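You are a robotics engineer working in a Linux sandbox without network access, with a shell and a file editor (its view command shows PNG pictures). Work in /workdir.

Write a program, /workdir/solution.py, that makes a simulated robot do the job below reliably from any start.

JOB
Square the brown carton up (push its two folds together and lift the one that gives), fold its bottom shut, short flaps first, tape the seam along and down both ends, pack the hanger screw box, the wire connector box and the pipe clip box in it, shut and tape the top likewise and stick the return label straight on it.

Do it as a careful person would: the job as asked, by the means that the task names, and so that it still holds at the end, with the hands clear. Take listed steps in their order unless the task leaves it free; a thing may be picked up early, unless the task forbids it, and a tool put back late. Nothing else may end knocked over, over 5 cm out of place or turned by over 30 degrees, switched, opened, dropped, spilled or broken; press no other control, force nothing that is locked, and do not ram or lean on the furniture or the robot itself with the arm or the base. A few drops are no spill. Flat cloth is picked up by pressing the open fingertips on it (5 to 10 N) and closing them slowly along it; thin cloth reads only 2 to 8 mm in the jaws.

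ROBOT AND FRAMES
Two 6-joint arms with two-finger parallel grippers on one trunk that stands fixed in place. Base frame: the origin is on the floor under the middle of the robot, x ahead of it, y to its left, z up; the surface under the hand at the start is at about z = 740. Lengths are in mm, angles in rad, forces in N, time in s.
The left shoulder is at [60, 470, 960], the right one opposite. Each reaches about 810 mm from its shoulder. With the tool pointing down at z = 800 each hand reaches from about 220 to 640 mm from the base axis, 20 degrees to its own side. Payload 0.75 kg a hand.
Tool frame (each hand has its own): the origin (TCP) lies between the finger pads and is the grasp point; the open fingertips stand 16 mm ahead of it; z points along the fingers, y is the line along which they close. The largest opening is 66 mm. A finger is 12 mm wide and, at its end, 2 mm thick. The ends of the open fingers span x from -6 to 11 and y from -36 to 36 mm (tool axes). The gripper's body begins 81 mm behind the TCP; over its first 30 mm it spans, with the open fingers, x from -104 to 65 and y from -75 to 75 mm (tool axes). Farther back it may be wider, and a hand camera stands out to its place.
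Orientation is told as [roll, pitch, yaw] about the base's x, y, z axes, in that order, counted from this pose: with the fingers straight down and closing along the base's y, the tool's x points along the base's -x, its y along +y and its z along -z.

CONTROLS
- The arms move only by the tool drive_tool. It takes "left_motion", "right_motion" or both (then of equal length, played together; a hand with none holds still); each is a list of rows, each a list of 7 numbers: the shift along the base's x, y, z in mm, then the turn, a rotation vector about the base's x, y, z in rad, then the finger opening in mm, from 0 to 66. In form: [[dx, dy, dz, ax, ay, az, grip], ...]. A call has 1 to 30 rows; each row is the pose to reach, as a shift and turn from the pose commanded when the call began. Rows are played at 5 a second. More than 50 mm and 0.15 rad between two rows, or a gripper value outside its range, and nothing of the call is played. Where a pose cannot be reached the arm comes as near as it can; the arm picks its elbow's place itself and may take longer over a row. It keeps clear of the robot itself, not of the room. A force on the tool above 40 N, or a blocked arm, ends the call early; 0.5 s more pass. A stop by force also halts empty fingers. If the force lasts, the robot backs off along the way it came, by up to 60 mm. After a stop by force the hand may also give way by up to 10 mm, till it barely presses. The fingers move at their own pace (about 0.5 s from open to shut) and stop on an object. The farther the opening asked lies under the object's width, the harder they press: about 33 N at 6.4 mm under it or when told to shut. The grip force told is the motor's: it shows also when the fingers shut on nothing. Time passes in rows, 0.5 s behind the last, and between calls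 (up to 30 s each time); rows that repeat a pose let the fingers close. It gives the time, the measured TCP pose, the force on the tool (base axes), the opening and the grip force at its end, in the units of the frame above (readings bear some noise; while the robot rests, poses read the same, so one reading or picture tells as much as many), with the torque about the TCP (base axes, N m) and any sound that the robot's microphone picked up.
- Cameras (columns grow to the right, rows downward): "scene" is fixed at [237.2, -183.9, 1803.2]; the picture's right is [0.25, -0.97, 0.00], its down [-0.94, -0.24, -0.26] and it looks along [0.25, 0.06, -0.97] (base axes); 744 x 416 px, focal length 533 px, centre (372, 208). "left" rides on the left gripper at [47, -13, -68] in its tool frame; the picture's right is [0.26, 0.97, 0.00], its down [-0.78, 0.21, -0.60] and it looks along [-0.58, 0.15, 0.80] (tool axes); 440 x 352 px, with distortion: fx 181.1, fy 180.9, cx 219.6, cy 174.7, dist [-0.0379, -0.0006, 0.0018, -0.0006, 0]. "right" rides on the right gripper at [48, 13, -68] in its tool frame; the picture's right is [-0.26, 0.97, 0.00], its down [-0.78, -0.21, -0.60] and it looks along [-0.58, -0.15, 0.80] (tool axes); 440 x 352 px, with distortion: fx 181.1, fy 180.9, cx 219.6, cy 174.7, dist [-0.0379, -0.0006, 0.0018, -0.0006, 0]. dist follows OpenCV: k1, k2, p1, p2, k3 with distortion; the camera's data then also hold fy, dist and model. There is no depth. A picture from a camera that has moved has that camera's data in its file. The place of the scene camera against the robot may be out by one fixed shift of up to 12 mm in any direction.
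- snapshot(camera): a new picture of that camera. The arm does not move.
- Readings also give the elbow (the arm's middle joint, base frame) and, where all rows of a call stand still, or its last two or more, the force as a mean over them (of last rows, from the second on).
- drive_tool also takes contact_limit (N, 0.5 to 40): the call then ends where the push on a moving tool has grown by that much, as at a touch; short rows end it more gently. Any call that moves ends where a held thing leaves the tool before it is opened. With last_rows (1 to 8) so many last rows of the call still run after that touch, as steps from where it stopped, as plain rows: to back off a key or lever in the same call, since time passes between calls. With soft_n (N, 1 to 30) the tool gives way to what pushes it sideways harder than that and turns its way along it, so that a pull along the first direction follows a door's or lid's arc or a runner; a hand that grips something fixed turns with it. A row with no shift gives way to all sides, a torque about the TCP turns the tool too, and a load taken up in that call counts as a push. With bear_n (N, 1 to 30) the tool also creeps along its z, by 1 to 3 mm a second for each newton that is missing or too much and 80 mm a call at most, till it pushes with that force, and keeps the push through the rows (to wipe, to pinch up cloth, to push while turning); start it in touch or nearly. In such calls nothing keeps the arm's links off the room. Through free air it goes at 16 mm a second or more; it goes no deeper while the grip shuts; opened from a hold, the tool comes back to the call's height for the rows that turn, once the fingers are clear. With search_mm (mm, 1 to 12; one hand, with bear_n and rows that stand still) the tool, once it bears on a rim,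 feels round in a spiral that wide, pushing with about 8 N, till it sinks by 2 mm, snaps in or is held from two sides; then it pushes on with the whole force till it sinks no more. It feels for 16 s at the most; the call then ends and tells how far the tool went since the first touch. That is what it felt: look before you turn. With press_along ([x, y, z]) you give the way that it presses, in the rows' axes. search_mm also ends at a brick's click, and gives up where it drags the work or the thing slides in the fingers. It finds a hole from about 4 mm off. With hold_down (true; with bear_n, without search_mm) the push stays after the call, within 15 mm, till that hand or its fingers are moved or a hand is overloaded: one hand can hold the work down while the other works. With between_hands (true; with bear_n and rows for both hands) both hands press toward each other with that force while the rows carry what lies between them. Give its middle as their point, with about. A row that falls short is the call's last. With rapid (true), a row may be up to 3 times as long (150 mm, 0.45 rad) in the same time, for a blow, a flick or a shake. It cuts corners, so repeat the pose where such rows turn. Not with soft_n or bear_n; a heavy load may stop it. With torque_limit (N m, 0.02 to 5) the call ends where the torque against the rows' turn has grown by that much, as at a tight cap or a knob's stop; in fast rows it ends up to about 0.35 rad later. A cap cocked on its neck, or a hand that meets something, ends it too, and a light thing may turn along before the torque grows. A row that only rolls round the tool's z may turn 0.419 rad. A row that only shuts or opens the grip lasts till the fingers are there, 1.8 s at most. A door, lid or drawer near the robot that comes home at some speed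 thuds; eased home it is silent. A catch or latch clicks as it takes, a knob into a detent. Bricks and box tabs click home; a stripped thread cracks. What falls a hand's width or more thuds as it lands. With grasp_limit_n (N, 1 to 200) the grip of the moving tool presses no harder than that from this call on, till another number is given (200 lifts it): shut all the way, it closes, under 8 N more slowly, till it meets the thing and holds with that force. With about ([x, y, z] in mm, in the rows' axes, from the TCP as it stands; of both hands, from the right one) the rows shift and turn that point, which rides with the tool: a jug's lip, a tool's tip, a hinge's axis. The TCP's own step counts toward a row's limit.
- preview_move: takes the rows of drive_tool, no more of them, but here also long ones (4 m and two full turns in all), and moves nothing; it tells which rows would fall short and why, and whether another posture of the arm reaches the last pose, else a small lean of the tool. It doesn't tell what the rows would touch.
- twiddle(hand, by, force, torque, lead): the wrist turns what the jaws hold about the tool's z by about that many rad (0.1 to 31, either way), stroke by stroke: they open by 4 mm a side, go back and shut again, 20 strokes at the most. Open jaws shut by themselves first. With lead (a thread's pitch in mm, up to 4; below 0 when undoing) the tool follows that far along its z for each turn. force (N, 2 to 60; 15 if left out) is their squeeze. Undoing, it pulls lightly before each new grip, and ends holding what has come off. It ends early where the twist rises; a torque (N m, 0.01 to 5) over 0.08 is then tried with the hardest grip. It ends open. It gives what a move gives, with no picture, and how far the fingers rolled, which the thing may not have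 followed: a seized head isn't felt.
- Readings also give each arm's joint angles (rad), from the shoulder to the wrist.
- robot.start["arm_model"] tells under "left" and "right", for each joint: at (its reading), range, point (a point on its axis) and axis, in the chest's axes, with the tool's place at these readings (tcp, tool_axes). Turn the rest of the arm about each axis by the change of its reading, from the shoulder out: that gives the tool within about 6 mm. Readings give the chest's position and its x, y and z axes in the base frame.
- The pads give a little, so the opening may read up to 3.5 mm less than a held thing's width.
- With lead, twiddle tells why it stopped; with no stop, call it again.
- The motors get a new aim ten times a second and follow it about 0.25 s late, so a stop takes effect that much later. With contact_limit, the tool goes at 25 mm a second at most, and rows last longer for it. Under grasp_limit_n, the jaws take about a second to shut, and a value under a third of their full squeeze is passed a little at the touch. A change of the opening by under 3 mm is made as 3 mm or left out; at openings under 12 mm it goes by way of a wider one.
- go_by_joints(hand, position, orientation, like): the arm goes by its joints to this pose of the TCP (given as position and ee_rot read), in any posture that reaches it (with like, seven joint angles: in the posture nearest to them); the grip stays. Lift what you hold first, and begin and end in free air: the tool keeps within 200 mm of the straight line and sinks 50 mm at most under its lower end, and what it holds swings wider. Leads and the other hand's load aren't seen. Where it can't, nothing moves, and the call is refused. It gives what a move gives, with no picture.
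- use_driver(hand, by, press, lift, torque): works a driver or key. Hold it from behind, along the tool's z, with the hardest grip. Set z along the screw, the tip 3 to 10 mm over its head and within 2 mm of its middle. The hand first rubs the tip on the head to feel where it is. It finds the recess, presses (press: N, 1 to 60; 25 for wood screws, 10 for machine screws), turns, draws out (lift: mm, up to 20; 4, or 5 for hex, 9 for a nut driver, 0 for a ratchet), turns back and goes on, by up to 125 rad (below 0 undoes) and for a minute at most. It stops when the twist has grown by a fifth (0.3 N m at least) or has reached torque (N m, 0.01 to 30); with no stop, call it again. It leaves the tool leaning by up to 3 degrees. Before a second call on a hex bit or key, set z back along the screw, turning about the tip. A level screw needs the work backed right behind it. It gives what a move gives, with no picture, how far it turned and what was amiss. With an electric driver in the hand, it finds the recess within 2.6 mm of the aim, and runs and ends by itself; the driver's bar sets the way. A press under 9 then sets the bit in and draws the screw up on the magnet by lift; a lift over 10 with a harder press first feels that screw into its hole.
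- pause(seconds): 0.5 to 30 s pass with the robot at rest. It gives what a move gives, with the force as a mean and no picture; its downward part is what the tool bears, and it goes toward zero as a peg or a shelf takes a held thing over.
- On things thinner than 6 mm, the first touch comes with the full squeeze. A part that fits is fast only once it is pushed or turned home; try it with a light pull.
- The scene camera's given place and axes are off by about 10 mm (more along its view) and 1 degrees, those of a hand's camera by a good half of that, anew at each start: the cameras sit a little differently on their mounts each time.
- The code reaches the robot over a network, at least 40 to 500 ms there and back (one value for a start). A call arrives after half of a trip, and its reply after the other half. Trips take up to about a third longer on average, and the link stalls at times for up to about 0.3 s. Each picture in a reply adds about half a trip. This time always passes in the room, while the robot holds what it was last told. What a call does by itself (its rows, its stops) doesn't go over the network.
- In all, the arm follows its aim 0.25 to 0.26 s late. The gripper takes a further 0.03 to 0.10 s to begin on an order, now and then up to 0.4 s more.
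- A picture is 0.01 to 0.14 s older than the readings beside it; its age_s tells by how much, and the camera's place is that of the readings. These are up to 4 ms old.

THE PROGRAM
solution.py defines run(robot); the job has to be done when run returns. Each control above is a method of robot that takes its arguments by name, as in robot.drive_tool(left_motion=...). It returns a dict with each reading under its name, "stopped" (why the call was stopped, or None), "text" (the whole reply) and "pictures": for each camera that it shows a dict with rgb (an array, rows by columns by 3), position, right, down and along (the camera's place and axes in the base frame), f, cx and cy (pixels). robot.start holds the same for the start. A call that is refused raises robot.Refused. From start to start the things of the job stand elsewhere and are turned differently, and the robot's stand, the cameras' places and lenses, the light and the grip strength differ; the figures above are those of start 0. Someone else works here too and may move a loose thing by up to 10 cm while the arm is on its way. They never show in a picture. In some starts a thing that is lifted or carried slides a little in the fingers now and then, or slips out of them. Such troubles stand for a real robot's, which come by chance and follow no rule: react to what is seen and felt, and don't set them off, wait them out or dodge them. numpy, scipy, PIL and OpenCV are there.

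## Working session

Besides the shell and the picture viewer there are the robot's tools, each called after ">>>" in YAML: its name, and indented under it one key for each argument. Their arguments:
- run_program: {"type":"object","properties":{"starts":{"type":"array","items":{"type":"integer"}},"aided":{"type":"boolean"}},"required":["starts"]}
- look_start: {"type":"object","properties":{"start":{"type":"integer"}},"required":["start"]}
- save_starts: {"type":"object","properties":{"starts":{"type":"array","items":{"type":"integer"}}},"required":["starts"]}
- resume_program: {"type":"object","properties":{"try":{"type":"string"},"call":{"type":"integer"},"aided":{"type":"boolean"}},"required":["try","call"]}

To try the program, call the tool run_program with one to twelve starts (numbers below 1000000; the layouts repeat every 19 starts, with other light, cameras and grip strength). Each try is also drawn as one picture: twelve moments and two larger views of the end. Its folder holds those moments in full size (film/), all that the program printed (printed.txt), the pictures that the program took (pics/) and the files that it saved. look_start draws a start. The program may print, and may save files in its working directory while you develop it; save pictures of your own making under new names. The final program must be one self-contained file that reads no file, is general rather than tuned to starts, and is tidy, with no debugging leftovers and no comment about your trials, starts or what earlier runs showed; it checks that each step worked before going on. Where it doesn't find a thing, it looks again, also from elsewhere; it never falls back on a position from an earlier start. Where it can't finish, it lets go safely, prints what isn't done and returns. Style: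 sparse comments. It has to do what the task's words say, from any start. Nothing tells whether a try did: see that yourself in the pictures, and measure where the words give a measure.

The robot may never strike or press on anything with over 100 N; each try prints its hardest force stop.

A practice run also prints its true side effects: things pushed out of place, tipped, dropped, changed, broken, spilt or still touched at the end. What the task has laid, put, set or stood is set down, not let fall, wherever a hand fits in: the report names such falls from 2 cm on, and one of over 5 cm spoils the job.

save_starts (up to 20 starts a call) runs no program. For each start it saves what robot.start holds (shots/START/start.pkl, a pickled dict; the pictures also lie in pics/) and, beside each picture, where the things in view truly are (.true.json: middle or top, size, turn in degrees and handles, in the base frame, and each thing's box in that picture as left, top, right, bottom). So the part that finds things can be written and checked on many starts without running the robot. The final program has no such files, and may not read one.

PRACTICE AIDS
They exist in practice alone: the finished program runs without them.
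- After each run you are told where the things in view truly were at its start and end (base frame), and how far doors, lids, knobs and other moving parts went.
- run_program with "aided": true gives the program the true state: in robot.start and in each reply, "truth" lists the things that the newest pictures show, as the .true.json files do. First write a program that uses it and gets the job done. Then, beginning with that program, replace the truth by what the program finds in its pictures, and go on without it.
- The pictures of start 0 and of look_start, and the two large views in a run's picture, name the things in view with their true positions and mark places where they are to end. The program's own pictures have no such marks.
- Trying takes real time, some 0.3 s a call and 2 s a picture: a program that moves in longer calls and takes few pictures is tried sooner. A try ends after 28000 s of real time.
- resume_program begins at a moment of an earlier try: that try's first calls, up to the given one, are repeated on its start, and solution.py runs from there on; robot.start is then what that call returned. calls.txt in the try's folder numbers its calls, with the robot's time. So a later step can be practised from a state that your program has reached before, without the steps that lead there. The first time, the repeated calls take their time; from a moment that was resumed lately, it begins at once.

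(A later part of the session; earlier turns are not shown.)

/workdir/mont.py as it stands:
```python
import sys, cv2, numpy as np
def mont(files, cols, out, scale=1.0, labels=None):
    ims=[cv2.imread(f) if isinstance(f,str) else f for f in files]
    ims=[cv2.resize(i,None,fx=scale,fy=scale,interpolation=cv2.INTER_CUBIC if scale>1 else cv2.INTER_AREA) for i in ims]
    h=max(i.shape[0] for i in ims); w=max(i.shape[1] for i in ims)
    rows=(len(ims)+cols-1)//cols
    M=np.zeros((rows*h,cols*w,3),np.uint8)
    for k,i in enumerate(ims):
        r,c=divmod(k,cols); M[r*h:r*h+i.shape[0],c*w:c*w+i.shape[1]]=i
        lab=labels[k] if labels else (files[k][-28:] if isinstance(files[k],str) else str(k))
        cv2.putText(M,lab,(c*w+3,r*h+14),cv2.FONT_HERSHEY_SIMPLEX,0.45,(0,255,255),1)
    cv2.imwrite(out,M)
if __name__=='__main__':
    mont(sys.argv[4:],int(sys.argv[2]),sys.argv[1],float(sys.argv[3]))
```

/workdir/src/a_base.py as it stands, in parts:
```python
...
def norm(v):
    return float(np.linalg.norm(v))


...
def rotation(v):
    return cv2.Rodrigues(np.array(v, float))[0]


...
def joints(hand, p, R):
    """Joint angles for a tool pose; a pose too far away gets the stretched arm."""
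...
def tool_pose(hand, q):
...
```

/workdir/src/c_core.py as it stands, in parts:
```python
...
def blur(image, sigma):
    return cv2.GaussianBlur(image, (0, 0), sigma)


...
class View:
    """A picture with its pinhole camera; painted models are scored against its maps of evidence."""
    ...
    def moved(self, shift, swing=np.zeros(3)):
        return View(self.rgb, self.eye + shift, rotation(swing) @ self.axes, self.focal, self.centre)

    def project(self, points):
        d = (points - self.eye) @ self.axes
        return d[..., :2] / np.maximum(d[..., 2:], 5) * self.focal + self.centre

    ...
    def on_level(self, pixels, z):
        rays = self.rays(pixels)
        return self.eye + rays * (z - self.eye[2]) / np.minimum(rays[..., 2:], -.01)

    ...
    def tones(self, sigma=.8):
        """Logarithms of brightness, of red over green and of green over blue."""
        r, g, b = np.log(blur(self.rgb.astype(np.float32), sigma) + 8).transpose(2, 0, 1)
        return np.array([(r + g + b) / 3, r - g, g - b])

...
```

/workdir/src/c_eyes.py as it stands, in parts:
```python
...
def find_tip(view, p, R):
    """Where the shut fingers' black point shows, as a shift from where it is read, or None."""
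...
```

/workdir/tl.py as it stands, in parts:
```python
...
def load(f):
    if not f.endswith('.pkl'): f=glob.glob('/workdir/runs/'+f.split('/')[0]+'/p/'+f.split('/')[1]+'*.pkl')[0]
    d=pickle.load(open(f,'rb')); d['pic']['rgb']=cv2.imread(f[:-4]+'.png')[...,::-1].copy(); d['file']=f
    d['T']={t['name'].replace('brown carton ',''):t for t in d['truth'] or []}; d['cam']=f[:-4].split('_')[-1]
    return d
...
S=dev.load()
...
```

>>> run_program:
  starts: [0,2,13,5,8,16]
  aided: true

```text
start 0: the program ran to its end; ended at 216 s after 127 calls; force stops 0; side effects: none; picture: runs/102_start0/film.png
truly, at the start (base frame, mm): hanger screw box middle [381.0, 138.0, 760.0], turned -74.0 degrees; brown carton inside top [468.0, -283.0, 828.0], turned -90.0 degrees; wire connector box middle [427.0, -35.0, 760.0], turned -73.0 degrees; pipe clip box middle [330.0, -58.0, 758.0], turned -64.0 degrees; return label middle [630.0, -71.0, 815.0], turned -107.0 degrees; brown carton front bottom flap middle [419.0, -283.0, 742.0], turned to 0.0 degrees (shut 90.0, open 0.0); brown carton left bottom flap middle [423.0, -248.0, 749.0], turned to 0.0 degrees (shut 90.0, open 0.0); brown carton left wall middle [513.0, -248.0, 749.0], turned to 2.0 degrees (shut 90.0, open 0.0); brown carton back bottom flap middle [419.0, -453.0, 752.0], turned to 0.0 degrees (shut 90.0, open 0.0); brown carton back wall middle [513.0, -453.0, 752.0], turned to 178.0 degrees (shut 90.0, open 0.0); brown carton left top flap middle [603.0, -248.0, 749.0], turned to 0.0 degrees (shut 90.0, open 0.0); brown carton front top flap middle [607.0, -283.0, 742.0], turned to 0.0 degrees (shut 90.0, open 0.0); brown carton back top flap middle [606.0, -453.0, 752.0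], turned to 0.0 degrees (shut 90.0, open 0.0); label feeder middle [655.0, -78.0, 777.0], turned -107.0 degrees
truly, at the end (base frame, mm): brown carton middle [513.0, -283.0, 742.0], turned -90.0 degrees; hanger screw box middle [381.0, 138.0, 760.0], turned -74.0 degrees; brown carton inside top [468.0, -283.0, 828.0], turned -90.0 degrees; wire connector box middle [427.0, -35.0, 760.0], turned -73.0 degrees; pipe clip box middle [330.0, -58.0, 758.0], turned -64.0 degrees; return label middle [630.0, -71.0, 815.0], turned -107.0 degrees; brown carton back bottom flap middle [419.0, -453.0, 752.0], turned to 0.0 degrees (shut 90.0, open 0.0); brown carton back wall middle [513.0, -453.0, 752.0], turned to 178.0 degrees (shut 90.0, open 0.0); brown carton front bottom flap middle [419.0, -283.0, 742.0], turned to 0.0 degrees (shut 90.0, open 0.0); brown carton left bottom flap middle [423.0, -248.0, 749.0], turned to 0.0 degrees (shut 90.0, open 0.0)
truly, parts that move: brown carton front bottom flap turns from 90 (shut) to 0 (open) degrees: 0 at the start, 0 to 0 on the way, 0 at the end; brown carton left bottom flap turns from 90 (shut) to 0 (open) degrees: 0 at the start, 0 to 0 on the way, 0 at the end; brown carton left wall turns from 90 (shut) to 0 (open) degrees: 2 at the start, 2 to 2 on the way, 2 at the end; brown carton back bottom flap turns from 90 (shut) to 0 (open) degrees: 0 at the start, 0 to 0 on the way, 0 at the end; brown carton back wall turns from 90 (shut) to 0 (open) degrees: 178 at the start, 178 to 178 on the way, 178 at the end; brown carton left top flap turns from 90 (shut) to 0 (open) degrees: 0 at the start, 0 to 0 on the way, 0 at the end; brown carton front top flap turns from 90 (shut) to 0 (open) degrees: 0 at the start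, 0 to 0 on the way, 0 at the end; brown carton back top flap turns from 90 (shut) to 0 (open) degrees: 0 at the start, 0 to 0 on the way, 0 at the end

start 2: the program ran to its end; ended at 150 s after 120 calls; force stops 0; side effects: none; picture: runs/102_start2/film.png
truly, at the start (base frame, mm): hanger screw box middle [294.0, -19.0, 760.0], turned 108.0 degrees; brown carton inside top [402.0, -208.0, 828.0], turned -95.0 degrees; wire connector box middle [452.0, 189.0, 760.0], turned 29.0 degrees; pipe clip box middle [400.0, 37.0, 758.0], turned -53.0 degrees; return label middle [582.0, 50.0, 815.0], turned -126.0 degrees; brown carton left bottom flap middle [360.0, -169.0, 749.0], turned to 0.0 degrees (shut 90.0, open 0.0); brown carton front bottom flap middle [353.0, -204.0, 742.0], turned to 0.0 degrees (shut 90.0, open 0.0); brown carton left wall middle [450.0, -177.0, 749.0], turned to 2.0 degrees (shut 90.0, open 0.0); brown carton back bottom flap middle [339.0, -373.0, 752.0], turned to 0.0 degrees (shut 90.0, open 0.0); brown carton back wall middle [432.0, -381.0, 752.0], turned to 178.0 degrees (shut 90.0, open 0.0); brown carton left top flap middle [539.0, -184.0, 749.0], turned to 0.0 degrees (shut 90.0, open 0.0); brown carton front top flap middle [540.0, -220.0, 742.0], turned to 0.0 degrees (shut 90.0, open 0.0); brown carton back top flap middle [526.0, -389.0, 752.0], turned to 0.0 degrees (shut 90.0, open 0.0); label feeder middle [603.0, 35.0, 777.0], turned -126.0 degrees
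truly, at the end (base frame, mm): brown carton middle [447.0, -212.0, 742.0], turned -95.0 degrees; hanger screw box middle [294.0, -19.0, 760.0], turned 108.0 degrees; brown carton inside top [402.0, -208.0, 828.0], turned -95.0 degrees; wire connector box middle [452.0, 189.0, 760.0], turned 29.0 degrees; pipe clip box middle [400.0, 37.0, 758.0], turned -53.0 degrees; return label middle [582.0, 50.0, 815.0], turned -126.0 degrees; brown carton back bottom flap middle [339.0, -373.0, 752.0], turned to 0.0 degrees (shut 90.0, open 0.0); brown carton back wall middle [432.0, -381.0, 752.0], turned to 178.0 degrees (shut 90.0, open 0.0); brown carton back top flap middle [526.0, -389.0, 752.0], turned to 0.0 degrees (shut 90.0, open 0.0); red tape gun middle [515.0, -616.0, 769.0], turned 20.0 degrees; brown carton front bottom flap middle [353.0, -204.0, 742.0], turned to 0.0 degrees (shut 90.0, open 0.0)
truly, parts that move: brown carton left bottom flap turns from 90 (shut) to 0 (open) degrees: 0 at the start, 0 to 0 on the way, 0 at the end; brown carton front bottom flap turns from 90 (shut) to 0 (open) degrees: 0 at the start, 0 to 0 on the way, 0 at the end; brown carton left wall turns from 90 (shut) to 0 (open) degrees: 2 at the start, 2 to 2 on the way, 2 at the end; brown carton back bottom flap turns from 90 (shut) to 0 (open) degrees: 0 at the start, 0 to 0 on the way, 0 at the end; brown carton back wall turns from 90 (shut) to 0 (open) degrees: 178 at the start, 178 to 178 on the way, 178 at the end; brown carton left top flap turns from 90 (shut) to 0 (open) degrees: 0 at the start, 0 to 0 on the way, 0 at the end; brown carton front top flap turns from 90 (shut) to 0 (open) degrees: 0 at the start, 0 to 0 on the way, 0 at the end; brown carton back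 top flap turns from 90 (shut) to 0 (open) degrees: 0 at the start, 0 to 0 on the way, 0 at the end

start 13: the program ran to its end; ended at 171 s after 120 calls; force stops 0; side effects: none; picture: runs/102_start13/film.png
truly, at the start (base frame, mm): brown carton middle [450.0, -238.0, 742.0], turned -85.0 degrees; hanger screw box middle [342.0, 116.0, 760.0], turned 77.0 degrees; brown carton inside top [406.0, -242.0, 828.0], turned -85.0 degrees; wire connector box middle [474.0, 124.0, 760.0], turned 95.0 degrees; pipe clip box middle [354.0, -37.0, 758.0], turned 9.0 degrees; return label middle [605.0, 19.0, 815.0], turned -66.0 degrees; brown carton left bottom flap middle [357.0, -211.0, 749.0], turned to 0.0 degrees (shut 90.0, open 0.0); brown carton front bottom flap middle [357.0, -246.0, 742.0], turned to 0.0 degrees (shut 90.0, open 0.0); brown carton left wall middle [447.0, -203.0, 749.0], turned to 2.0 degrees (shut 90.0, open 0.0); brown carton back bottom flap middle [372.0, -415.0, 752.0], turned to 0.0 degrees (shut 90.0, open 0.0); brown carton left top flap middle [536.0, -195.0, 749.0], turned to 0.0 degrees (shut 90.0, open 0.0); brown carton front top flap middle [543.0, -229.0, 742.0], turned to 0.0 degrees (shut 90.0, open 0.0); brown carton back wall middle [465.0, -407.0, 752.0], turned to 178.0 degrees (shut 90.0, open 0.0); brown carton back top flap middle [559.0, -399.0, 752.0], turned to 0.0 degrees (shut 90.0, open 0.0); label feeder middle [628.0, 29.0, 777.0], turned -66.0 degrees
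truly, at the end (base frame, mm): brown carton middle [450.0, -238.0, 742.0], turned -85.0 degrees; hanger screw box middle [342.0, 116.0, 760.0], turned 77.0 degrees; brown carton inside top [406.0, -242.0, 828.0], turned -85.0 degrees; wire connector box middle [474.0, 124.0, 760.0], turned 95.0 degrees; pipe clip box middle [354.0, -37.0, 758.0], turned 9.0 degrees; return label middle [605.0, 19.0, 815.0], turned -66.0 degrees; brown carton back bottom flap middle [372.0, -415.0, 752.0], turned to 0.0 degrees (shut 90.0, open 0.0); brown carton back wall middle [465.0, -407.0, 752.0], turned to 178.0 degrees (shut 90.0, open 0.0); brown carton front bottom flap middle [357.0, -246.0, 742.0], turned to 0.0 degrees (shut 90.0, open 0.0); brown carton left bottom flap middle [357.0, -211.0, 749.0], turned to 0.0 degrees (shut 90.0, open 0.0); brown carton back top flap middle [559.0, -399.0, 752.0], turned to 0.0 degrees (shut 90.0, open 0.0)
truly, parts that move: brown carton left bottom flap turns from 90 (shut) to 0 (open) degrees: 0 at the start, 0 to 0 on the way, 0 at the end; brown carton front bottom flap turns from 90 (shut) to 0 (open) degrees: 0 at the start, 0 to 0 on the way, 0 at the end; brown carton left wall turns from 90 (shut) to 0 (open) degrees: 2 at the start, 2 to 2 on the way, 2 at the end; brown carton back bottom flap turns from 90 (shut) to 0 (open) degrees: 0 at the start, 0 to 0 on the way, 0 at the end; brown carton left top flap turns from 90 (shut) to 0 (open) degrees: 0 at the start, 0 to 0 on the way, 0 at the end; brown carton front top flap turns from 90 (shut) to 0 (open) degrees: 0 at the start, 0 to 0 on the way, 0 at the end; brown carton back wall turns from 90 (shut) to 0 (open) degrees: 178 at the start, 178 to 178 on the way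, 178 at the end; brown carton back top flap turns from 90 (shut) to 0 (open) degrees: 0 at the start, 0 to 0 on the way, 0 at the end

start 5: the program ran to its end; ended at 121 s after 106 calls; force stops 0; side effects: none; picture: runs/102_start5/film.png
truly, at the start (base frame, mm): hanger screw box middle [398.0, 162.0, 760.0], turned 84.0 degrees; brown carton inside top [475.0, -165.0, 828.0], turned -90.0 degrees; wire connector box middle [503.0, 227.0, 760.0], turned -74.0 degrees; pipe clip box middle [512.0, 92.0, 758.0], turned 139.0 degrees; return label middle [620.0, 80.0, 815.0], turned -90.0 degrees; brown carton left bottom flap middle [430.0, -130.0, 749.0], turned to 0.0 degrees (shut 90.0, open 0.0); brown carton front bottom flap middle [426.0, -165.0, 742.0], turned to 0.0 degrees (shut 90.0, open 0.0); brown carton left wall middle [520.0, -130.0, 749.0], turned to 2.0 degrees (shut 90.0, open 0.0); brown carton back bottom flap middle [426.0, -335.0, 752.0], turned to 0.0 degrees (shut 90.0, open 0.0); brown carton back wall middle [520.0, -335.0, 752.0], turned to 178.0 degrees (shut 90.0, open 0.0); brown carton left top flap middle [610.0, -130.0, 749.0], turned to 0.0 degrees (shut 90.0, open 0.0); brown carton front top flap middle [614.0, -165.0, 742.0], turned to 0.0 degrees (shut 90.0, open 0.0); label feeder middle [646.0, 80.0, 777.0], turned -90.0 degrees; brown carton back top flap middle [614.0, -335.0, 752.0], turned to 0.0 degrees (shut 90.0, open 0.0)
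truly, at the end (base frame, mm): brown carton middle [520.0, -165.0, 742.0], turned -90.0 degrees; hanger screw box middle [398.0, 162.0, 760.0], turned 84.0 degrees; brown carton inside top [475.0, -165.0, 828.0], turned -90.0 degrees; wire connector box middle [503.0, 227.0, 760.0], turned -74.0 degrees; pipe clip box middle [512.0, 92.0, 758.0], turned 139.0 degrees; return label middle [620.0, 80.0, 815.0], turned -90.0 degrees; brown carton back bottom flap middle [426.0, -335.0, 752.0], turned to 0.0 degrees (shut 90.0, open 0.0); brown carton back wall middle [520.0, -335.0, 752.0], turned to 178.0 degrees (shut 90.0, open 0.0); red tape gun middle [544.0, -596.0, 769.0], turned 10.0 degrees
truly, parts that move: brown carton left bottom flap turns from 90 (shut) to 0 (open) degrees: 0 at the start, 0 to 0 on the way, 0 at the end; brown carton front bottom flap turns from 90 (shut) to 0 (open) degrees: 0 at the start, 0 to 0 on the way, 0 at the end; brown carton left wall turns from 90 (shut) to 0 (open) degrees: 2 at the start, 2 to 2 on the way, 2 at the end; brown carton back bottom flap turns from 90 (shut) to 0 (open) degrees: 0 at the start, 0 to 0 on the way, 0 at the end; brown carton back wall turns from 90 (shut) to 0 (open) degrees: 178 at the start, 178 to 178 on the way, 178 at the end; brown carton left top flap turns from 90 (shut) to 0 (open) degrees: 0 at the start, 0 to 0 on the way, 0 at the end; brown carton front top flap turns from 90 (shut) to 0 (open) degrees: 0 at the start, 0 to 0 on the way, 0 at the end; brown carton back top flap turns from 90 (shut) to 0 (open) degrees: 0 at the start, 0 to 0 on the way, 0 at the end

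start 8: the program ran to its end; ended at 146 s after 113 calls; force stops 0; side effects: none; picture: runs/102_start8/film.png
truly, at the start (base frame, mm): brown carton middle [449.0, -309.0, 742.0], turned -79.0 degrees; hanger screw box middle [378.0, 168.0, 760.0], turned -101.0 degrees; brown carton inside top [405.0, -318.0, 828.0], turned -79.0 degrees; wire connector box middle [445.0, 16.0, 760.0], turned -90.0 degrees; pipe clip box middle [391.0, -130.0, 758.0], turned -4.0 degrees; return label middle [531.0, -9.0, 815.0], turned -96.0 degrees; brown carton front bottom flap middle [357.0, -327.0, 742.0], turned to 0.0 degrees (shut 90.0, open 0.0); brown carton left bottom flap middle [353.0, -292.0, 749.0], turned to 0.0 degrees (shut 90.0, open 0.0); brown carton left wall middle [442.0, -274.0, 749.0], turned to 2.0 degrees (shut 90.0, open 0.0); brown carton back bottom flap middle [390.0, -494.0, 752.0], turned to 0.0 degrees (shut 90.0, open 0.0); brown carton back wall middle [482.0, -475.0, 752.0], turned to 178.0 degrees (shut 90.0, open 0.0); brown carton left top flap middle [530.0, -256.0, 749.0], turned to 0.0 degrees (shut 90.0, open 0.0); brown carton front top flap middle [541.0, -290.0, 742.0], turned to 0.0 degrees (shut 90.0, open 0.0); brown carton back top flap middle [574.0, -457.0, 752.0], turned to 0.0 degrees (shut 90.0, open 0.0); label feeder middle [557.0, -11.0, 777.0], turned -96.0 degrees; red tape gun middle [527.0, -723.0, 769.0], turned 23.0 degrees
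truly, at the end (base frame, mm): brown carton middle [449.0, -309.0, 742.0], turned -79.0 degrees; hanger screw box middle [378.0, 168.0, 760.0], turned -101.0 degrees; brown carton inside top [405.0, -318.0, 828.0], turned -79.0 degrees; wire connector box middle [445.0, 16.0, 760.0], turned -90.0 degrees; pipe clip box middle [391.0, -130.0, 758.0], turned -4.0 degrees; return label middle [531.0, -9.0, 815.0], turned -96.0 degrees; brown carton back bottom flap middle [390.0, -494.0, 752.0], turned to 0.0 degrees (shut 90.0, open 0.0); brown carton front bottom flap middle [357.0, -327.0, 742.0], turned to 0.0 degrees (shut 90.0, open 0.0); brown carton back wall middle [482.0, -475.0, 752.0], turned to 178.0 degrees (shut 90.0, open 0.0); brown carton left bottom flap middle [353.0, -292.0, 749.0], turned to 0.0 degrees (shut 90.0, open 0.0); brown carton left wall middle [442.0, -274.0, 749.0], turned to 2.0 degrees (shut 90.0, open 0.0); brown carton back top flap middle [574.0, -457.0, 752.0], turned to 0.0 degrees (shut 90.0, open 0.0)
truly, parts that move: brown carton front bottom flap turns from 90 (shut) to 0 (open) degrees: 0 at the start, 0 to 0 on the way, 0 at the end; brown carton left bottom flap turns from 90 (shut) to 0 (open) degrees: 0 at the start, 0 to 0 on the way, 0 at the end; brown carton left wall turns from 90 (shut) to 0 (open) degrees: 2 at the start, 2 to 2 on the way, 2 at the end; brown carton back bottom flap turns from 90 (shut) to 0 (open) degrees: 0 at the start, 0 to 0 on the way, 0 at the end; brown carton back wall turns from 90 (shut) to 0 (open) degrees: 178 at the start, 178 to 178 on the way, 178 at the end; brown carton left top flap turns from 90 (shut) to 0 (open) degrees: 0 at the start, 0 to 0 on the way, 0 at the end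; brown carton front top flap turns from 90 (shut) to 0 (open) degrees: 0 at the start, 0 to 0 on the way, 0 at the end; brown carton back top flap turns from 90 (shut) to 0 (open) degrees: 0 at the start, 0 to 0 on the way, 0 at the end

start 16: the program ran to its end; ended at 141 s after 119 calls; force stops 0; side effects: none; picture: runs/102_start16/film.png
truly, at the start (base frame, mm): brown carton middle [420.0, -265.0, 742.0], turned -90.0 degrees; hanger screw box middle [275.0, -30.0, 760.0], turned 95.0 degrees; brown carton inside top [375.0, -265.0, 828.0], turned -90.0 degrees; wire connector box middle [435.0, 76.0, 760.0], turned -72.0 degrees; pipe clip box middle [405.0, -83.0, 758.0], turned -132.0 degrees; return label middle [520.0, -20.0, 815.0], turned -90.0 degrees; brown carton left wall middle [420.0, -230.0, 749.0], turned to 2.0 degrees (shut 90.0, open 0.0); brown carton back wall middle [420.0, -435.0, 752.0], turned to 178.0 degrees (shut 90.0, open 0.0); brown carton front bottom flap middle [326.0, -265.0, 742.0], turned to 0.0 degrees (shut 90.0, open 0.0); brown carton left bottom flap middle [330.0, -230.0, 749.0], turned to 0.0 degrees (shut 90.0, open 0.0); brown carton back bottom flap middle [326.0, -435.0, 752.0], turned to 0.0 degrees (shut 90.0, open 0.0); brown carton front top flap middle [514.0, -265.0, 742.0], turned to 0.0 degrees (shut 90.0, open 0.0); brown carton left top flap middle [510.0, -230.0, 749.0], turned to 0.0 degrees (shut 90.0, open 0.0); brown carton back top flap middle [514.0, -435.0, 752.0], turned to 0.0 degrees (shut 90.0, open 0.0); label feeder middle [546.0, -20.0, 777.0], turned -90.0 degrees; leaflet middle [809.0, -350.0, 873.0], turned -90.0 degrees
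truly, at the end (base frame, mm): brown carton middle [420.0, -265.0, 742.0], turned -90.0 degrees; hanger screw box middle [275.0, -30.0, 760.0], turned 95.0 degrees; brown carton inside top [375.0, -265.0, 828.0], turned -90.0 degrees; wire connector box middle [435.0, 76.0, 760.0], turned -72.0 degrees; pipe clip box middle [405.0, -83.0, 758.0], turned -132.0 degrees; return label middle [520.0, -20.0, 815.0], turned -90.0 degrees; brown carton back bottom flap middle [326.0, -435.0, 752.0], turned to 0.0 degrees (shut 90.0, open 0.0); brown carton back wall middle [420.0, -435.0, 752.0], turned to 178.0 degrees (shut 90.0, open 0.0); brown carton front bottom flap middle [326.0, -265.0, 742.0], turned to 0.0 degrees (shut 90.0, open 0.0); brown carton back top flap middle [514.0, -435.0, 752.0], turned to 0.0 degrees (shut 90.0, open 0.0); brown carton left bottom flap middle [330.0, -230.0, 749.0], turned to 0.0 degrees (shut 90.0, open 0.0); red tape gun middle [444.0, -696.0, 769.0], turned 10.0 degrees; brown carton left wall middle [420.0, -230.0, 749.0], turned to 2.0 degrees (shut 90.0, open 0.0)
truly, parts that move: brown carton left wall turns from 90 (shut) to 0 (open) degrees: 2 at the start, 2 to 2 on the way, 2 at the end; brown carton back wall turns from 90 (shut) to 0 (open) degrees: 178 at the start, 178 to 178 on the way, 178 at the end; brown carton front bottom flap turns from 90 (shut) to 0 (open) degrees: 0 at the start, 0 to 0 on the way, 0 at the end; brown carton left bottom flap turns from 90 (shut) to 0 (open) degrees: 0 at the start, 0 to 0 on the way, 0 at the end; brown carton back bottom flap turns from 90 (shut) to 0 (open) degrees: 0 at the start, 0 to 0 on the way, 0 at the end; brown carton front top flap turns from 90 (shut)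 to 0 (open) degrees: 0 at the start, 0 to 0 on the way, 0 at the end; brown carton left top flap turns from 90 (shut) to 0 (open) degrees: 0 at the start, 0 to 0 on the way, 0 at the end; brown carton back top flap turns from 90 (shut) to 0 (open) degrees: 0 at the start, 0 to 0 on the way, 0 at the end
```

```bash
cd /workdir && python3 - <<'E'
from tl import *
fs=sorted(glob.glob('runs/102_start2/p/*left.pkl'))
out=[load(f)['pic']['rgb'][::-1,::-1,::-1].copy() for f in fs][:18]
mont(out,6,'v/a.png',.66,[f[-13:-9] for f in fs])
E
```

```text
(no output)
```

View /workdir/v/a.png

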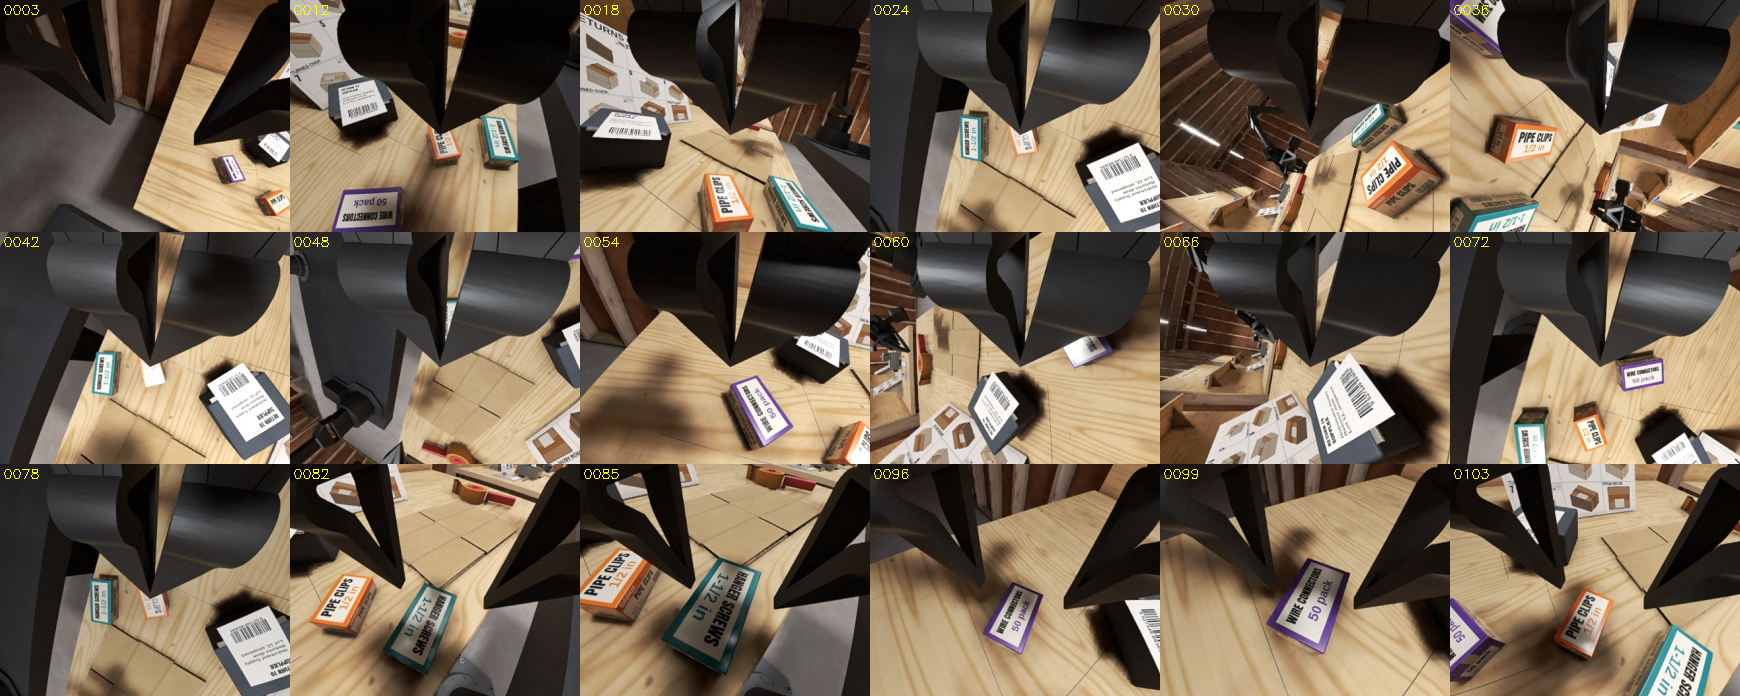

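```bash
cd /workdir && cat > tcal.py <<'E'
from tl import *
from scipy.optimize import least_squares
G=2.; X0,X1,Y0,Y1=150,760,-800,450
GX,GY=np.meshgrid(np.arange(X0,X1,G),np.arange(Y0,Y1,G)); PL=np.dstack([GX,GY,GX*0+741])
def top(v,hand):
    uv=v.project(PL).astype(np.float32); l,r,y=v.tones(1.2 if hand else .6)
    wood=np.float32((r+y>.18)&(r+y<1.1)&(r>0)&(l>np.percentile(l,90)-1.3))
    t=cv2.remap(l,uv,None,cv2.INTER_LINEAR); ok=cv2.remap(wood,uv,None,cv2.INTER_NEAREST)
    d=PL-v.eye
    if hand: ok*=(np.linalg.norm(d,axis=2)<2.1*abs(d[...,2]))&(d@v.axes[:,2]>0)
    return np.clip(S.blur(t,.8)-S.blur(t,3),-.06,.06),ok
def matches(ref,v,reach):
    (a,aok),(b,bok)=ref,top(v,True); n=12; out=[]
    good=cv2.blur(bok,(2*n+1,)*2)>.93
    for i in range(n+reach,b.shape[0]-n-reach,7):
        for j in range(n+reach,b.shape[1]-n-reach,7):
            if good[i,j]:
                m=cv2.matchTemplate(a[i-n-reach:i+n+reach+1,j-n-reach:j+n+reach+1],b[i-n:i+n+1,j-n:j+n+1],cv2.TM_CCOEFF_NORMED)
                _,c,_,(x,y)=cv2.minMaxLoc(m)
                if c>.6 and 0<x<2*reach and 0<y<2*reach:
                    w=np.maximum(m[y-1:y+2,x-1:x+2]-c+.15,0); dx=(w.sum(0)@[-1,0,1])/w.sum(); dy=(w.sum(1)@[-1,0,1])/w.sum()
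                    out.append((v.project(PL[i,j]),PL[i,j]+G*S.vec(x+dx-reach,y+dy-reach,0),c))
    return out
def register(sv,ref,v0):
    x=np.zeros(6)
    for reach in (20,9,5):
        v=v0.moved(x[:3],x[3:]); m=matches(ref,v,reach)
        if len(m)<12: return None
        px=np.array([a for a,b,c in m]); P=np.array([b for a,b,c in m])
        def res(x): return np.r_[(v0.moved(x[:3],x[3:]).on_level(px,741)-P)[:,:2].ravel(),x[:3]/15,x[3:]/.06]
        for fs in ((10,3) if reach==20 else (2,)): x=least_squares(res,x,loss='cauchy',f_scale=fs,x_scale=[10]*3+[.05]*3).x
    r=np.linalg.norm(res(x)[:-6].reshape(-1,2),axis=1)
    return x,px[r<4],sv.project(P[r<4]),len(m),np.median(r)
if __name__=='__main__':
  import sys
  for run in sys.argv[1:]:
    fs=sorted(glob.glob(f'runs/{run}/p/*.pkl')); d0=load(fs[0]); sv=S.View.of(d0['pic']); ref=top(sv,False); data=[]; t=time.time()
    for f in fs[1:]:
        d=load(f)
        if d['cam']=='scene':
            if d['step']=='cal':
                for h,(p,R) in d['pose'].items():
                    if abs(R[2,2])<.75 and abs(R[2,1])<.5:
                        b,q,_=S.find_tip(S.View.of(d['pic']),p,R); data.append(dict(kind='tip',h=h,pose=(p,R),px=sv.project(q),q=b,f=f))
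            continue
        h=d['cam']; v=S.View.of(d['pic']); r=register(sv,ref,v)
        if r is None: continue
        p,R=d['pose'][h]; x=r[0]; tip=p+16*R[:,2]; dt=v.eye+x[:3]+S.rotation(x[3:])@(tip-v.eye)-tip
        if len(sys.argv)==2: print(f[-14:-4],'n',len(r[1]),r[3],'med %.1f'%r[4],'tip',dt.round(),'rot',np.degrees(x[3:]).round(1),'q',np.degrees(S.joints(h,p,R)).round())
        v.rgb=None; data.append(dict(kind='pic',h=h,pose=(p,R),view=v.__dict__,px=r[1],spx=r[2],n=r[3],x=x,f=f))
    sv.rgb=None; pickle.dump((sv.__dict__,data),open(f'v/cal_{run}.pkl','wb')); print(run,time.time()-t,len(data))
E
python3 tcal.py 102_start2 | sort -k1.6,1.7 -s; python3 tcal.py 102_start0 102_start13 102_start5 102_start8 102_start16
```

```text
/0003_left n 290 333 med 1.5 tip [ 0.  2. -7.] rot [-4.1 -2.5  7.1] q [  1. -24. 106.  -1.  98.   1.]
/0012_left n 109 127 med 1.1 tip [-0.  7. -3.] rot [-4.6  1.2  8.4] q [-46.  30.  72.  -1.  78.  44.]
/0024_left n 120 194 med 2.7 tip [ 5. -5. 18.] rot [ 1.3  4.8 10.2] q [-34.  19. 104. -56.  43. -87.]
/0036_left n 9 12 med 2.3 tip [ 11.  34. -24.] rot [-5.7  4.8  3.9] q [ -26.   34.  115. -108.   68.   59.]
/0042_left n 184 208 med 1.2 tip [-5.  2.  5.] rot [-4.8  3.1  8.6] q [ -41.   25.   76.  -21.   62. -124.]
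/0048_left n 473 651 med 2.2 tip [-1.  8. -6.] rot [-2.5  4.6  8.2] q [-47.  11. 104. -71.  37. -88.]
/0054_left n 153 160 med 0.3 tip [-3.  8. -4.] rot [-5.7 -0.3  9.1] q [-30.  18. 102.   1.  50. -10.]
/0060_left n 23 28 med 1.5 tip [ 0. -0. -7.] rot [-2.1  4.4  8.7] q [ -34.   17.  119. -136.   12.  -67.]
/0072_left n 75 97 med 1.7 tip [-0.  5.  1.] rot [-0.6  2.6 10.8] q [-31.  -3. 140. -82.  26. -39.]
/0078_left n 112 190 med 3.2 tip [ 8. -7. 20.] rot [ 1.9  5.5 10.2] q [-34.  19. 104. -56.  43. -87.]
/0082_left n 138 163 med 1.4 tip [-2.  3. -4.] rot [-1.6  2.4  9.1] q [-64.  43.  61.  -1.  76.   8.]
/0085_left n 49 56 med 1.2 tip [-1.  6. -4.] rot [-1.6  2.6  9.5] q [-64.  47.  64.  -0.  70.   8.]
/0096_left n 251 265 med 0.4 tip [-9.  4. -2.] rot [-5.1 -0.1  8.9] q [-36.  30.  84.  -0.  65. -64.]
/0099_left n 54 75 med 1.7 tip [-8.  3. -2.] rot [-4.2 -0.1  9.5] q [-36.  36.  85.   0.  60. -65.]
/0103_left n 112 151 med 2.7 tip [-0.  2.  0.] rot [-2.1  3.2  9.3] q [-52.  45.  58.  -1.  77.   2.]
/0106_left n 55 65 med 1.0 tip [-4.  2. -2.] rot [-2.6  0.8 10.6] q [-52.  50.  60.   0.  71.   2.]
0004_right n 466 607 med 2.3 tip [ -4.   8. -25.] rot [-2.6 -0.3 -1.7] q [ -1. -24. 107.   0.  96.  -0.]
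0006_right n 231 288 med 2.1 tip [ -3.  29. -30.] rot [-1.9  1.  -1.2] q [-36. -13. 107.   8.  76. -37.]
0013_right n 202 281 med 2.2 tip [  4.   6. -10.] rot [-3.2  0.1 -0.5] q [ 38.  19.  92.   1.  70. -52.]
0019_right n 67 74 med 0.9 tip [ -4.   5. -19.] rot [2.3 3.2 3.6] q [  20.   17.  116.   62.   50. -114.]
0025_right n 204 226 med 1.6 tip [ -6.  15. -15.] rot [-2.1  1.8  1.4] q [ 21.  12. 115.  56.  51.  74.]
0031_right n 27 34 med 1.5 tip [-11.  21. -11.] rot [0.5 3.9 3.1] q [ 11.  31. 121.  94.  75. 120.]
0037_right n 49 69 med 2.2 tip [-11.  20.  -4.] rot [0.1 2.9 2.8] q [ 11.  31. 122.  96.  76. -62.]
0043_right n 277 321 med 1.5 tip [  0.   9. -16.] rot [-3.5  0.5  0. ] q [ 32.  15.  92.  25.  61. 113.]
0049_right n 361 440 med 1.9 tip [ -6.  17. -17.] rot [-2.4  1.9  1.9] q [ 18.  -7. 127.  69.  61.  70.]
0055_right n 150 183 med 1.8 tip [ -1.  12. -21.] rot [-2.3 -1.3  0.5] q [  9.  10. 114.   3.  46. -13.]
0061_right n 187 255 med 2.4 tip [ -1.  23. -19.] rot [2.2 0.  3.7] q [  9.  10. 131. 105.  29.  79.]
0067_right n 54 56 med 1.6 tip [-6. 22. -8.] rot [2.4 1.2 3.5] q [ 24.  28. 114. 129.  39.  91.]
0073_right n 259 381 med 2.6 tip [ -6.  18. -23.] rot [0.  0.1 2.9] q [ -0.  -8. 147.  66.  46.  29.]
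0079_right n 203 225 med 1.6 tip [ -6.  15. -14.] rot [-2.2  1.9  1.4] q [ 21.  12. 114.  56.  51.  75.]
0089_right n 116 157 med 1.8 tip [ 8.  5. -8.] rot [-3.4 -1.  -0.5] q [ 62.  37.  74.   1.  70. -46.]
0092_right n 28 35 med 1.8 tip [ 10.   1. -11.] rot [-1.4 -1.1  0.5] q [ 62.  41.  76.   0.  64. -46.]
0110_right n 123 152 med 1.9 tip [  4.   4. -13.] rot [-3.2 -0.3 -0.9] q [ 53.  57.  38.   9.  78. -75.]
0113_right n 23 24 med 0.4 tip [  5.   4. -14.] rot [-2.1 -0.4  0.1] q [ 53.  59.  44.   9.  70. -75.]
0117_right n 105 127 med 1.1 tip [ -2.  25. -10.] rot [-1.6  2.5 -0.6] q [-29.  14.  96.   1.  71. -49.]
0119_right n 26 48 med 3.5 tip [-2. 21. 14.] rot [-5.   6.8 -5.2] q [-29.  21. 102.   1.  58. -49.]
102_start2 7.329017639160156 48
102_start0 6.66302227973938 47
102_start13 7.085201740264893 47
102_start5 6.200425863265991 41
102_start8 5.8235862255096436 45
102_start16 6.296690225601196 44
```

```bash
cd /workdir && cat > tcal2.py <<'E'
from tl import *
from scipy.optimize import least_squares
import sys
def mk(d): v=S.View.__new__(S.View); v.__dict__.update(d); return v
def torques(h,q):
    # gravity torque on each joint for rough link masses
    p,R=S.SHOULDER[h],np.eye(3); links=(0*S.Z,S.vec(60,0,300),300*S.Z,0*S.Z,0*S.Z,S.WRIST*S.Z); ax=[];P=[];ms=[]
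    for axis,link,a,m,t in zip((S.Z,S.Y,S.Y,S.Z,S.Y,S.Z),links,q,(0,.8,.75,0,0,.75),(0,.7,.65,0,0,.4)):
        R=R@S.rotation(axis*a); ax.append(R@axis); P.append(p); ms.append((m,p+t*R@link)); p=p+R@link
    return np.array([sum(np.cross(c-P[i],-9.81*m*S.Z)@ax[i] for m,c in ms[i:])/1000 for i in range(6)])
def fit(run,sag,use=None,verbose=False,fixed=None):
    sv,data=pickle.load(open(f'v/cal_{run}.pkl','rb')); sv=mk(sv)
    data=[d for d in data if (d['kind']=='tip' and d['q']>750) or (d['kind']=='pic' and len(d['px'])>50 and len(d['px'])>.68*d['n'])]
    for d in data:
        d['j']=S.joints(d['h'],*d['pose']); d['tau']=torques(d['h'],d['j']); d['nom']=S.tool_pose(d['h'],d['j'])
        if d['kind']=='pic':
            d['v']=mk(d['view']); k=max(1,len(d['px'])//30); d['px']=d['px'][::k]; d['spx']=d['spx'][::k]
    sig=np.r_[[12,12,15],[.017]*3,([.04]*6+[5]*3+[.01]*3)*2,[.01*sag+1e-9]*6]
    def pose(x,d):
        o=6+12*(d['h']=='right'); return S.tool_pose(d['h'],d['j']+x[o:o+6]+(x[30:36]+(0 if fixed is None else fixed))*d['tau']),x[o+6:o+12]
    def one(x,s,d):
        (p,R),m=pose(x,d)
        if d['kind']=='tip':
            t=p+(16+3)*R[:,2]; return (s.on_level(d['px'],t[2])-t)[:2]
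        p0,R0=d['nom']; v=d['v']; w=S.View(np.zeros((1,1)),p+R@(R0.T@(v.eye-p0)+m[:3]),R@S.rotation(m[3:])@R0.T@v.axes,v.focal,v.centre)
        return (w.on_level(d['px'],741)-s.on_level(d['spx'],741))[:,:2].ravel()
    def res(z,dd):
        x=z*sig; s=sv.moved(x[:3],x[3:6]); return np.concatenate([one(x,s,d)/(2 if d['kind']=='tip' else 5) for d in dd]+[z])
    tr=[d for d in data if use is None or use(d)]
    z=least_squares(res,np.zeros(36),args=(tr,),loss='soft_l1',max_nfev=25).x; x=z*sig; s=sv.moved(x[:3],x[3:6])
    e=lambda kind:np.array([np.sqrt(np.mean(one(x,s,d)**2)*2) for d in data if d['kind']==kind])
    print(run,'pic',e('pic').round(0).astype(int),'tip',e('tip').round(0).astype(int))
    print('   scene',x[:3],np.degrees(x[3:6]),'L',np.degrees(x[6:12]),x[12:15],'R',np.degrees(x[18:24]),x[24:27],'sag',np.degrees(x[30:]).round(2).tolist())
    return x,s,data,pose
if __name__=='__main__':
  for r in (0,2,13,5,8,16):
    for sag in (0,1): fit(f'102_start{r}',sag)
E
time python3 tcal2.py
```

```text
Traceback (most recent call last):
  File "/workdir/tcal2.py", line 37, in <module>
    for sag in (0,1): fit(f'102_start{r}',sag)
                      ~~~^^^^^^^^^^^^^^^^^^^^^
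  File "/workdir/tcal2.py", line 30, in fit
    z=least_squares(res,np.zeros(36),args=(tr,),loss='soft_l1',max_nfev=25).x; x=z*sig; s=sv.moved(x[:3],x[3:6])
      ~~~~~~~~~~~~~^^^^^^^^^^^^^^^^^^^^^^^^^^^^^^^^^^^^^^^^^^^^^^^^^^^^^^^^
  File "/workdir/tcal2.py", line 28, in res
    x=z*sig; s=sv.moved(x[:3],x[3:6]); return np.concatenate([one(x,s,d)/(2 if d['kind']=='tip' else 5) for d in dd]+[z])
               ~~~~~~~~^^^^^^^^^^^^^^
  File "/workdir/src/c_core.py", line 68, in moved
    return View(self.rgb, self.eye + shift, rotation(swing) @ self.axes, self.focal, self.centre)
  File "/workdir/src/c_core.py", line 55, in __init__
    self.shape = rgb.shape[:2]
                 ^^^^^^^^^
AttributeError: 'NoneType' object has no attribute 'shape'

real	0m0.375s
user	0m0.520s
sys	0m0.049s
```

```bash
cd /workdir && sed -i 's/v.__dict__.update(d); return v/v.__dict__.update(d); v.rgb=np.zeros((1,1)); return v/' tcal2.py && export OMP_NUM_THREADS=1 OPENBLAS_NUM_THREADS=1 && time python3 tcal2.py
```

```text
102_start0 pic [4 2 2 3 2 2 1 2 2 2 6 2 3 2 2 5 1 2 3 2 6 2 3 5 2] tip [6 1 2 8 6 6 0]
   scene [ 7.6  6.  12. ] [-0.1  1.1  1. ] L [ 0.3  0.6 -0.6 -1.1 -1.6 -0.7] [-1.8  0.6  2. ] R [ 0.3 -0.1  0.1 -1.2 -1.4 -0.9] [-4.6 -1.9  3.2] sag [-0.0, -0.0, -0.0, 0.0, 0.0, 0.0]
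102_start0 pic [4 2 2 3 2 2 1 2 2 2 6 2 3 2 2 4 1 2 3 2 6 2 2 5 2] tip [6 1 2 7 6 6 1]
   scene [ 8.5  4.5 11.4] [0.  1.1 1. ] L [ 0.3  1.  -0.9 -1.1 -1.6 -0.8] [-1.8  1.   1.5] R [ 0.3  0.3 -0.2 -1.2 -1.3 -0.9] [-4.8 -2.   3. ] sag [-0.0, -0.03, 0.05, -0.03, 0.27, 0.0]
102_start2 pic [3 4 6 2 3 4 2 2 2 6 3 2 7 4 3 2 2 6 2 2 2 3 3 2 3] tip [4 2 7 4 5 3 2 6]
   scene [ 1.9 -1.1 12.3] [-0.6  0.4 -0.8] L [ 0.1  0.4  0.  -3.6 -2.4 -6.6] [ 2.3  5.8 -2.6] R [ 0.3  0.2  0.4 -3.1  1.3  2.4] [2.  1.  5.3] sag [0.0, -0.0, 0.0, 0.0, 0.0, 0.0]
102_start2 pic [3 4 5 2 3 4 2 2 2 6 3 2 7 3 2 2 2 5 2 2 2 3 3 3 3] tip [2 1 9 2 7 5 1 8]
   scene [-3.8 -0.3 11.2] [-0.6  0.1 -0.8] L [ 0.  -0.9  0.5 -3.6 -2.7 -6.7] [ 1.8  5.8 -0.4] R [ 0.3 -1.   0.8 -3.   0.9  2.4] [1.3 1.3 7. ] sag [-0.0, 0.07, 0.08, 0.61, -0.36, 0.0]
102_start13 pic [2 3 5 2 4 4 2 3 3 2 2 2 2 7 5 3 2 2 2 2 2 2 2 6 3] tip [13  6 13  7 12 13]
   scene [-19.5  22.8   8.1] [-0.4  0.2 -0.4] L [-2.3  0.5 -0.3  5.7 -0.6  2.9] [11.7  4.5 -1.8] R [-0.1 -0.3  0.  -1.4  2.5  2.3] [-2.1  4.7 11.4] sag [-0.0, -0.0, -0.0, 0.0, 0.0, 0.0]
102_start13 pic [2 3 6 2 3 4 2 2 3 2 2 2 2 6 4 3 2 2 2 2 3 2 2 5 3] tip [11  4 11  6 10 10]
   scene [-8.9 19.8  9.9] [-0.3  0.6 -0.6] L [-2.2  2.1 -1.6  5.8 -0.4  3. ] [12.6  5.1 -4.8] R [-0.2  0.9 -0.8 -1.5  2.6  2.3] [-0.9  3.5  9.7] sag [0.0, -0.09, 0.08, -1.04, -0.18, 0.0]
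102_start5 pic [ 3  1  2  2  2  3  2  2  4  4  2  2  3 11  2  2  1  2  2  3] tip [ 1  3 13  6  1]
   scene [ 31.7   0.8 -11.6] [-1.3  0.4 -1.7] L [-1.1  0.7 -0.4  2.2 -0.8 -0.6] [-5.4 -0.6  3.9] R [-0.7 -1.   1.5  0.6  0.5 -0.5] [-2.7  3.2 12.3] sag [0.0, -0.0, 0.0, 0.0, 0.0, 0.0]
102_start5 pic [ 3  2  2  2  2  3  2  2  4  4  2  3  2 11  2  2  2  2  2  3] tip [ 0  3 10  5  0]
   scene [ 31.   -2.7 -12.3] [-1.2  0.4 -1.8] L [-1.2  1.5 -0.8  2.3 -0.7 -0.5] [-5.2 -0.   2.7] R [-0.9 -0.4  1.4  0.6  0.8 -0.5] [-2.5  3.2 11.2] sag [0.0, -0.04, -0.06, -0.58, 0.03, 0.0]
102_start8 pic [ 2  3  3  2  3  2  3  3  2  5 10  2  6  2  3  2  3  3  3  2  4  2  3  3] tip [4 4 3 2 7 3 3 4]
   scene [-11.1  -4.8 -17. ] [-0.4 -0.5  0.7] L [ 0.7  0.9 -0.9  0.2  2.2  4.6] [-1.6  3.2 -3.6] R [-0.9 -0.3 -0.3  3.1  1.  -2.2] [ 3.1 -1.7  1.7] sag [-0.0, -0.0, 0.0, 0.0, 0.0, 0.0]
102_start8 pic [ 2  3  3  2  3  3  3  3  2  5 10  2  6  2  3  2  2  3  3  2  4  2  3  3] tip [4 4 3 2 7 3 2 4]
   scene [-12.1  -5.6 -18.2] [-0.4 -0.6  0.7] L [ 0.6  0.7 -1.1  0.2  2.1  4.5] [-1.6  3.6 -3. ] R [-0.9 -0.5 -0.5  3.1  0.9 -2.2] [ 3.3 -1.8  2.2] sag [0.0, 0.0, 0.11, -0.03, -0.06, 0.0]
102_start16 pic [3 3 2 5 2 3 2 1 2 3 2 9 2 4 2 3 3 2 2 6 3 4 2] tip [2 1 2 9 3 2]
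   scene [22.8 23.  11.6] [-0.3 -0.1  1.2] L [ 1.   0.5  0.2  0.3  0.5 -2.6] [-6.   0.5  0. ] R [ 1.2  0.5 -0.5 -0.4 -2.9  0.4] [-3.   2.8 -0. ] sag [-0.0, 0.0, 0.0, 0.0, 0.0, 0.0]
102_start16 pic [2 3 2 5 2 3 2 1 2 2 2 9 2 4 2 2 3 2 2 5 3 3 3] tip [ 1  1  3 12  3  2]
   scene [19.4 24.2 12. ] [-0.4 -0.2  1.2] L [ 0.9 -0.4  0.3  0.2  0.2 -2.5] [-6.   0.3  0.5] R [ 1.3 -0.9  0.1 -0.4 -3.4  0.5] [-3.6  2.6  2.1] sag [-0.0, 0.08, 0.12, 0.15, -0.22, 0.0]
real	0m12.597s
user	0m12.513s
sys	0m0.076s
```

```bash
cd /workdir && python3 - <<'E'
from tl import *
out=[];lab=[]
for r in (0,2,13,5,8,16):
  for h in ('left','right'):
    f=[f for f in sorted(glob.glob(f'runs/102_start{r}/p/*{h}.pkl')) if load(f)['step'].startswith(('box','gun'))][0]
    d=load(f); v=S.View.of(d['pic']); p,R=d['pose'][h]; s=2.6
    im=cv2.resize(v.rgb[...,::-1],None,fx=s,fy=s,interpolation=cv2.INTER_CUBIC); im=(255*(im/255.)**.6).astype(np.uint8)
    for y in (33,-33):
        q=v.project(p+np.array([(-6,y,16),(6,y,16)])@R.T); q=((q+.5)*s).astype(int); cv2.line(im,q[0],q[1],(0,0,255),1); cv2.circle(im,q[1],2,(0,255,0),-1)
    c=(v.project(p+R@(0,0,12))*s).astype(int)
    out.append(im[c[1]-100:c[1]+130,c[0]-240:c[0]+240][::-1,::-1].copy()); lab.append(f'{r}{h}')
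mont(out,4,'v/a.png',.9,lab)
E
```

```text
(no output)
```

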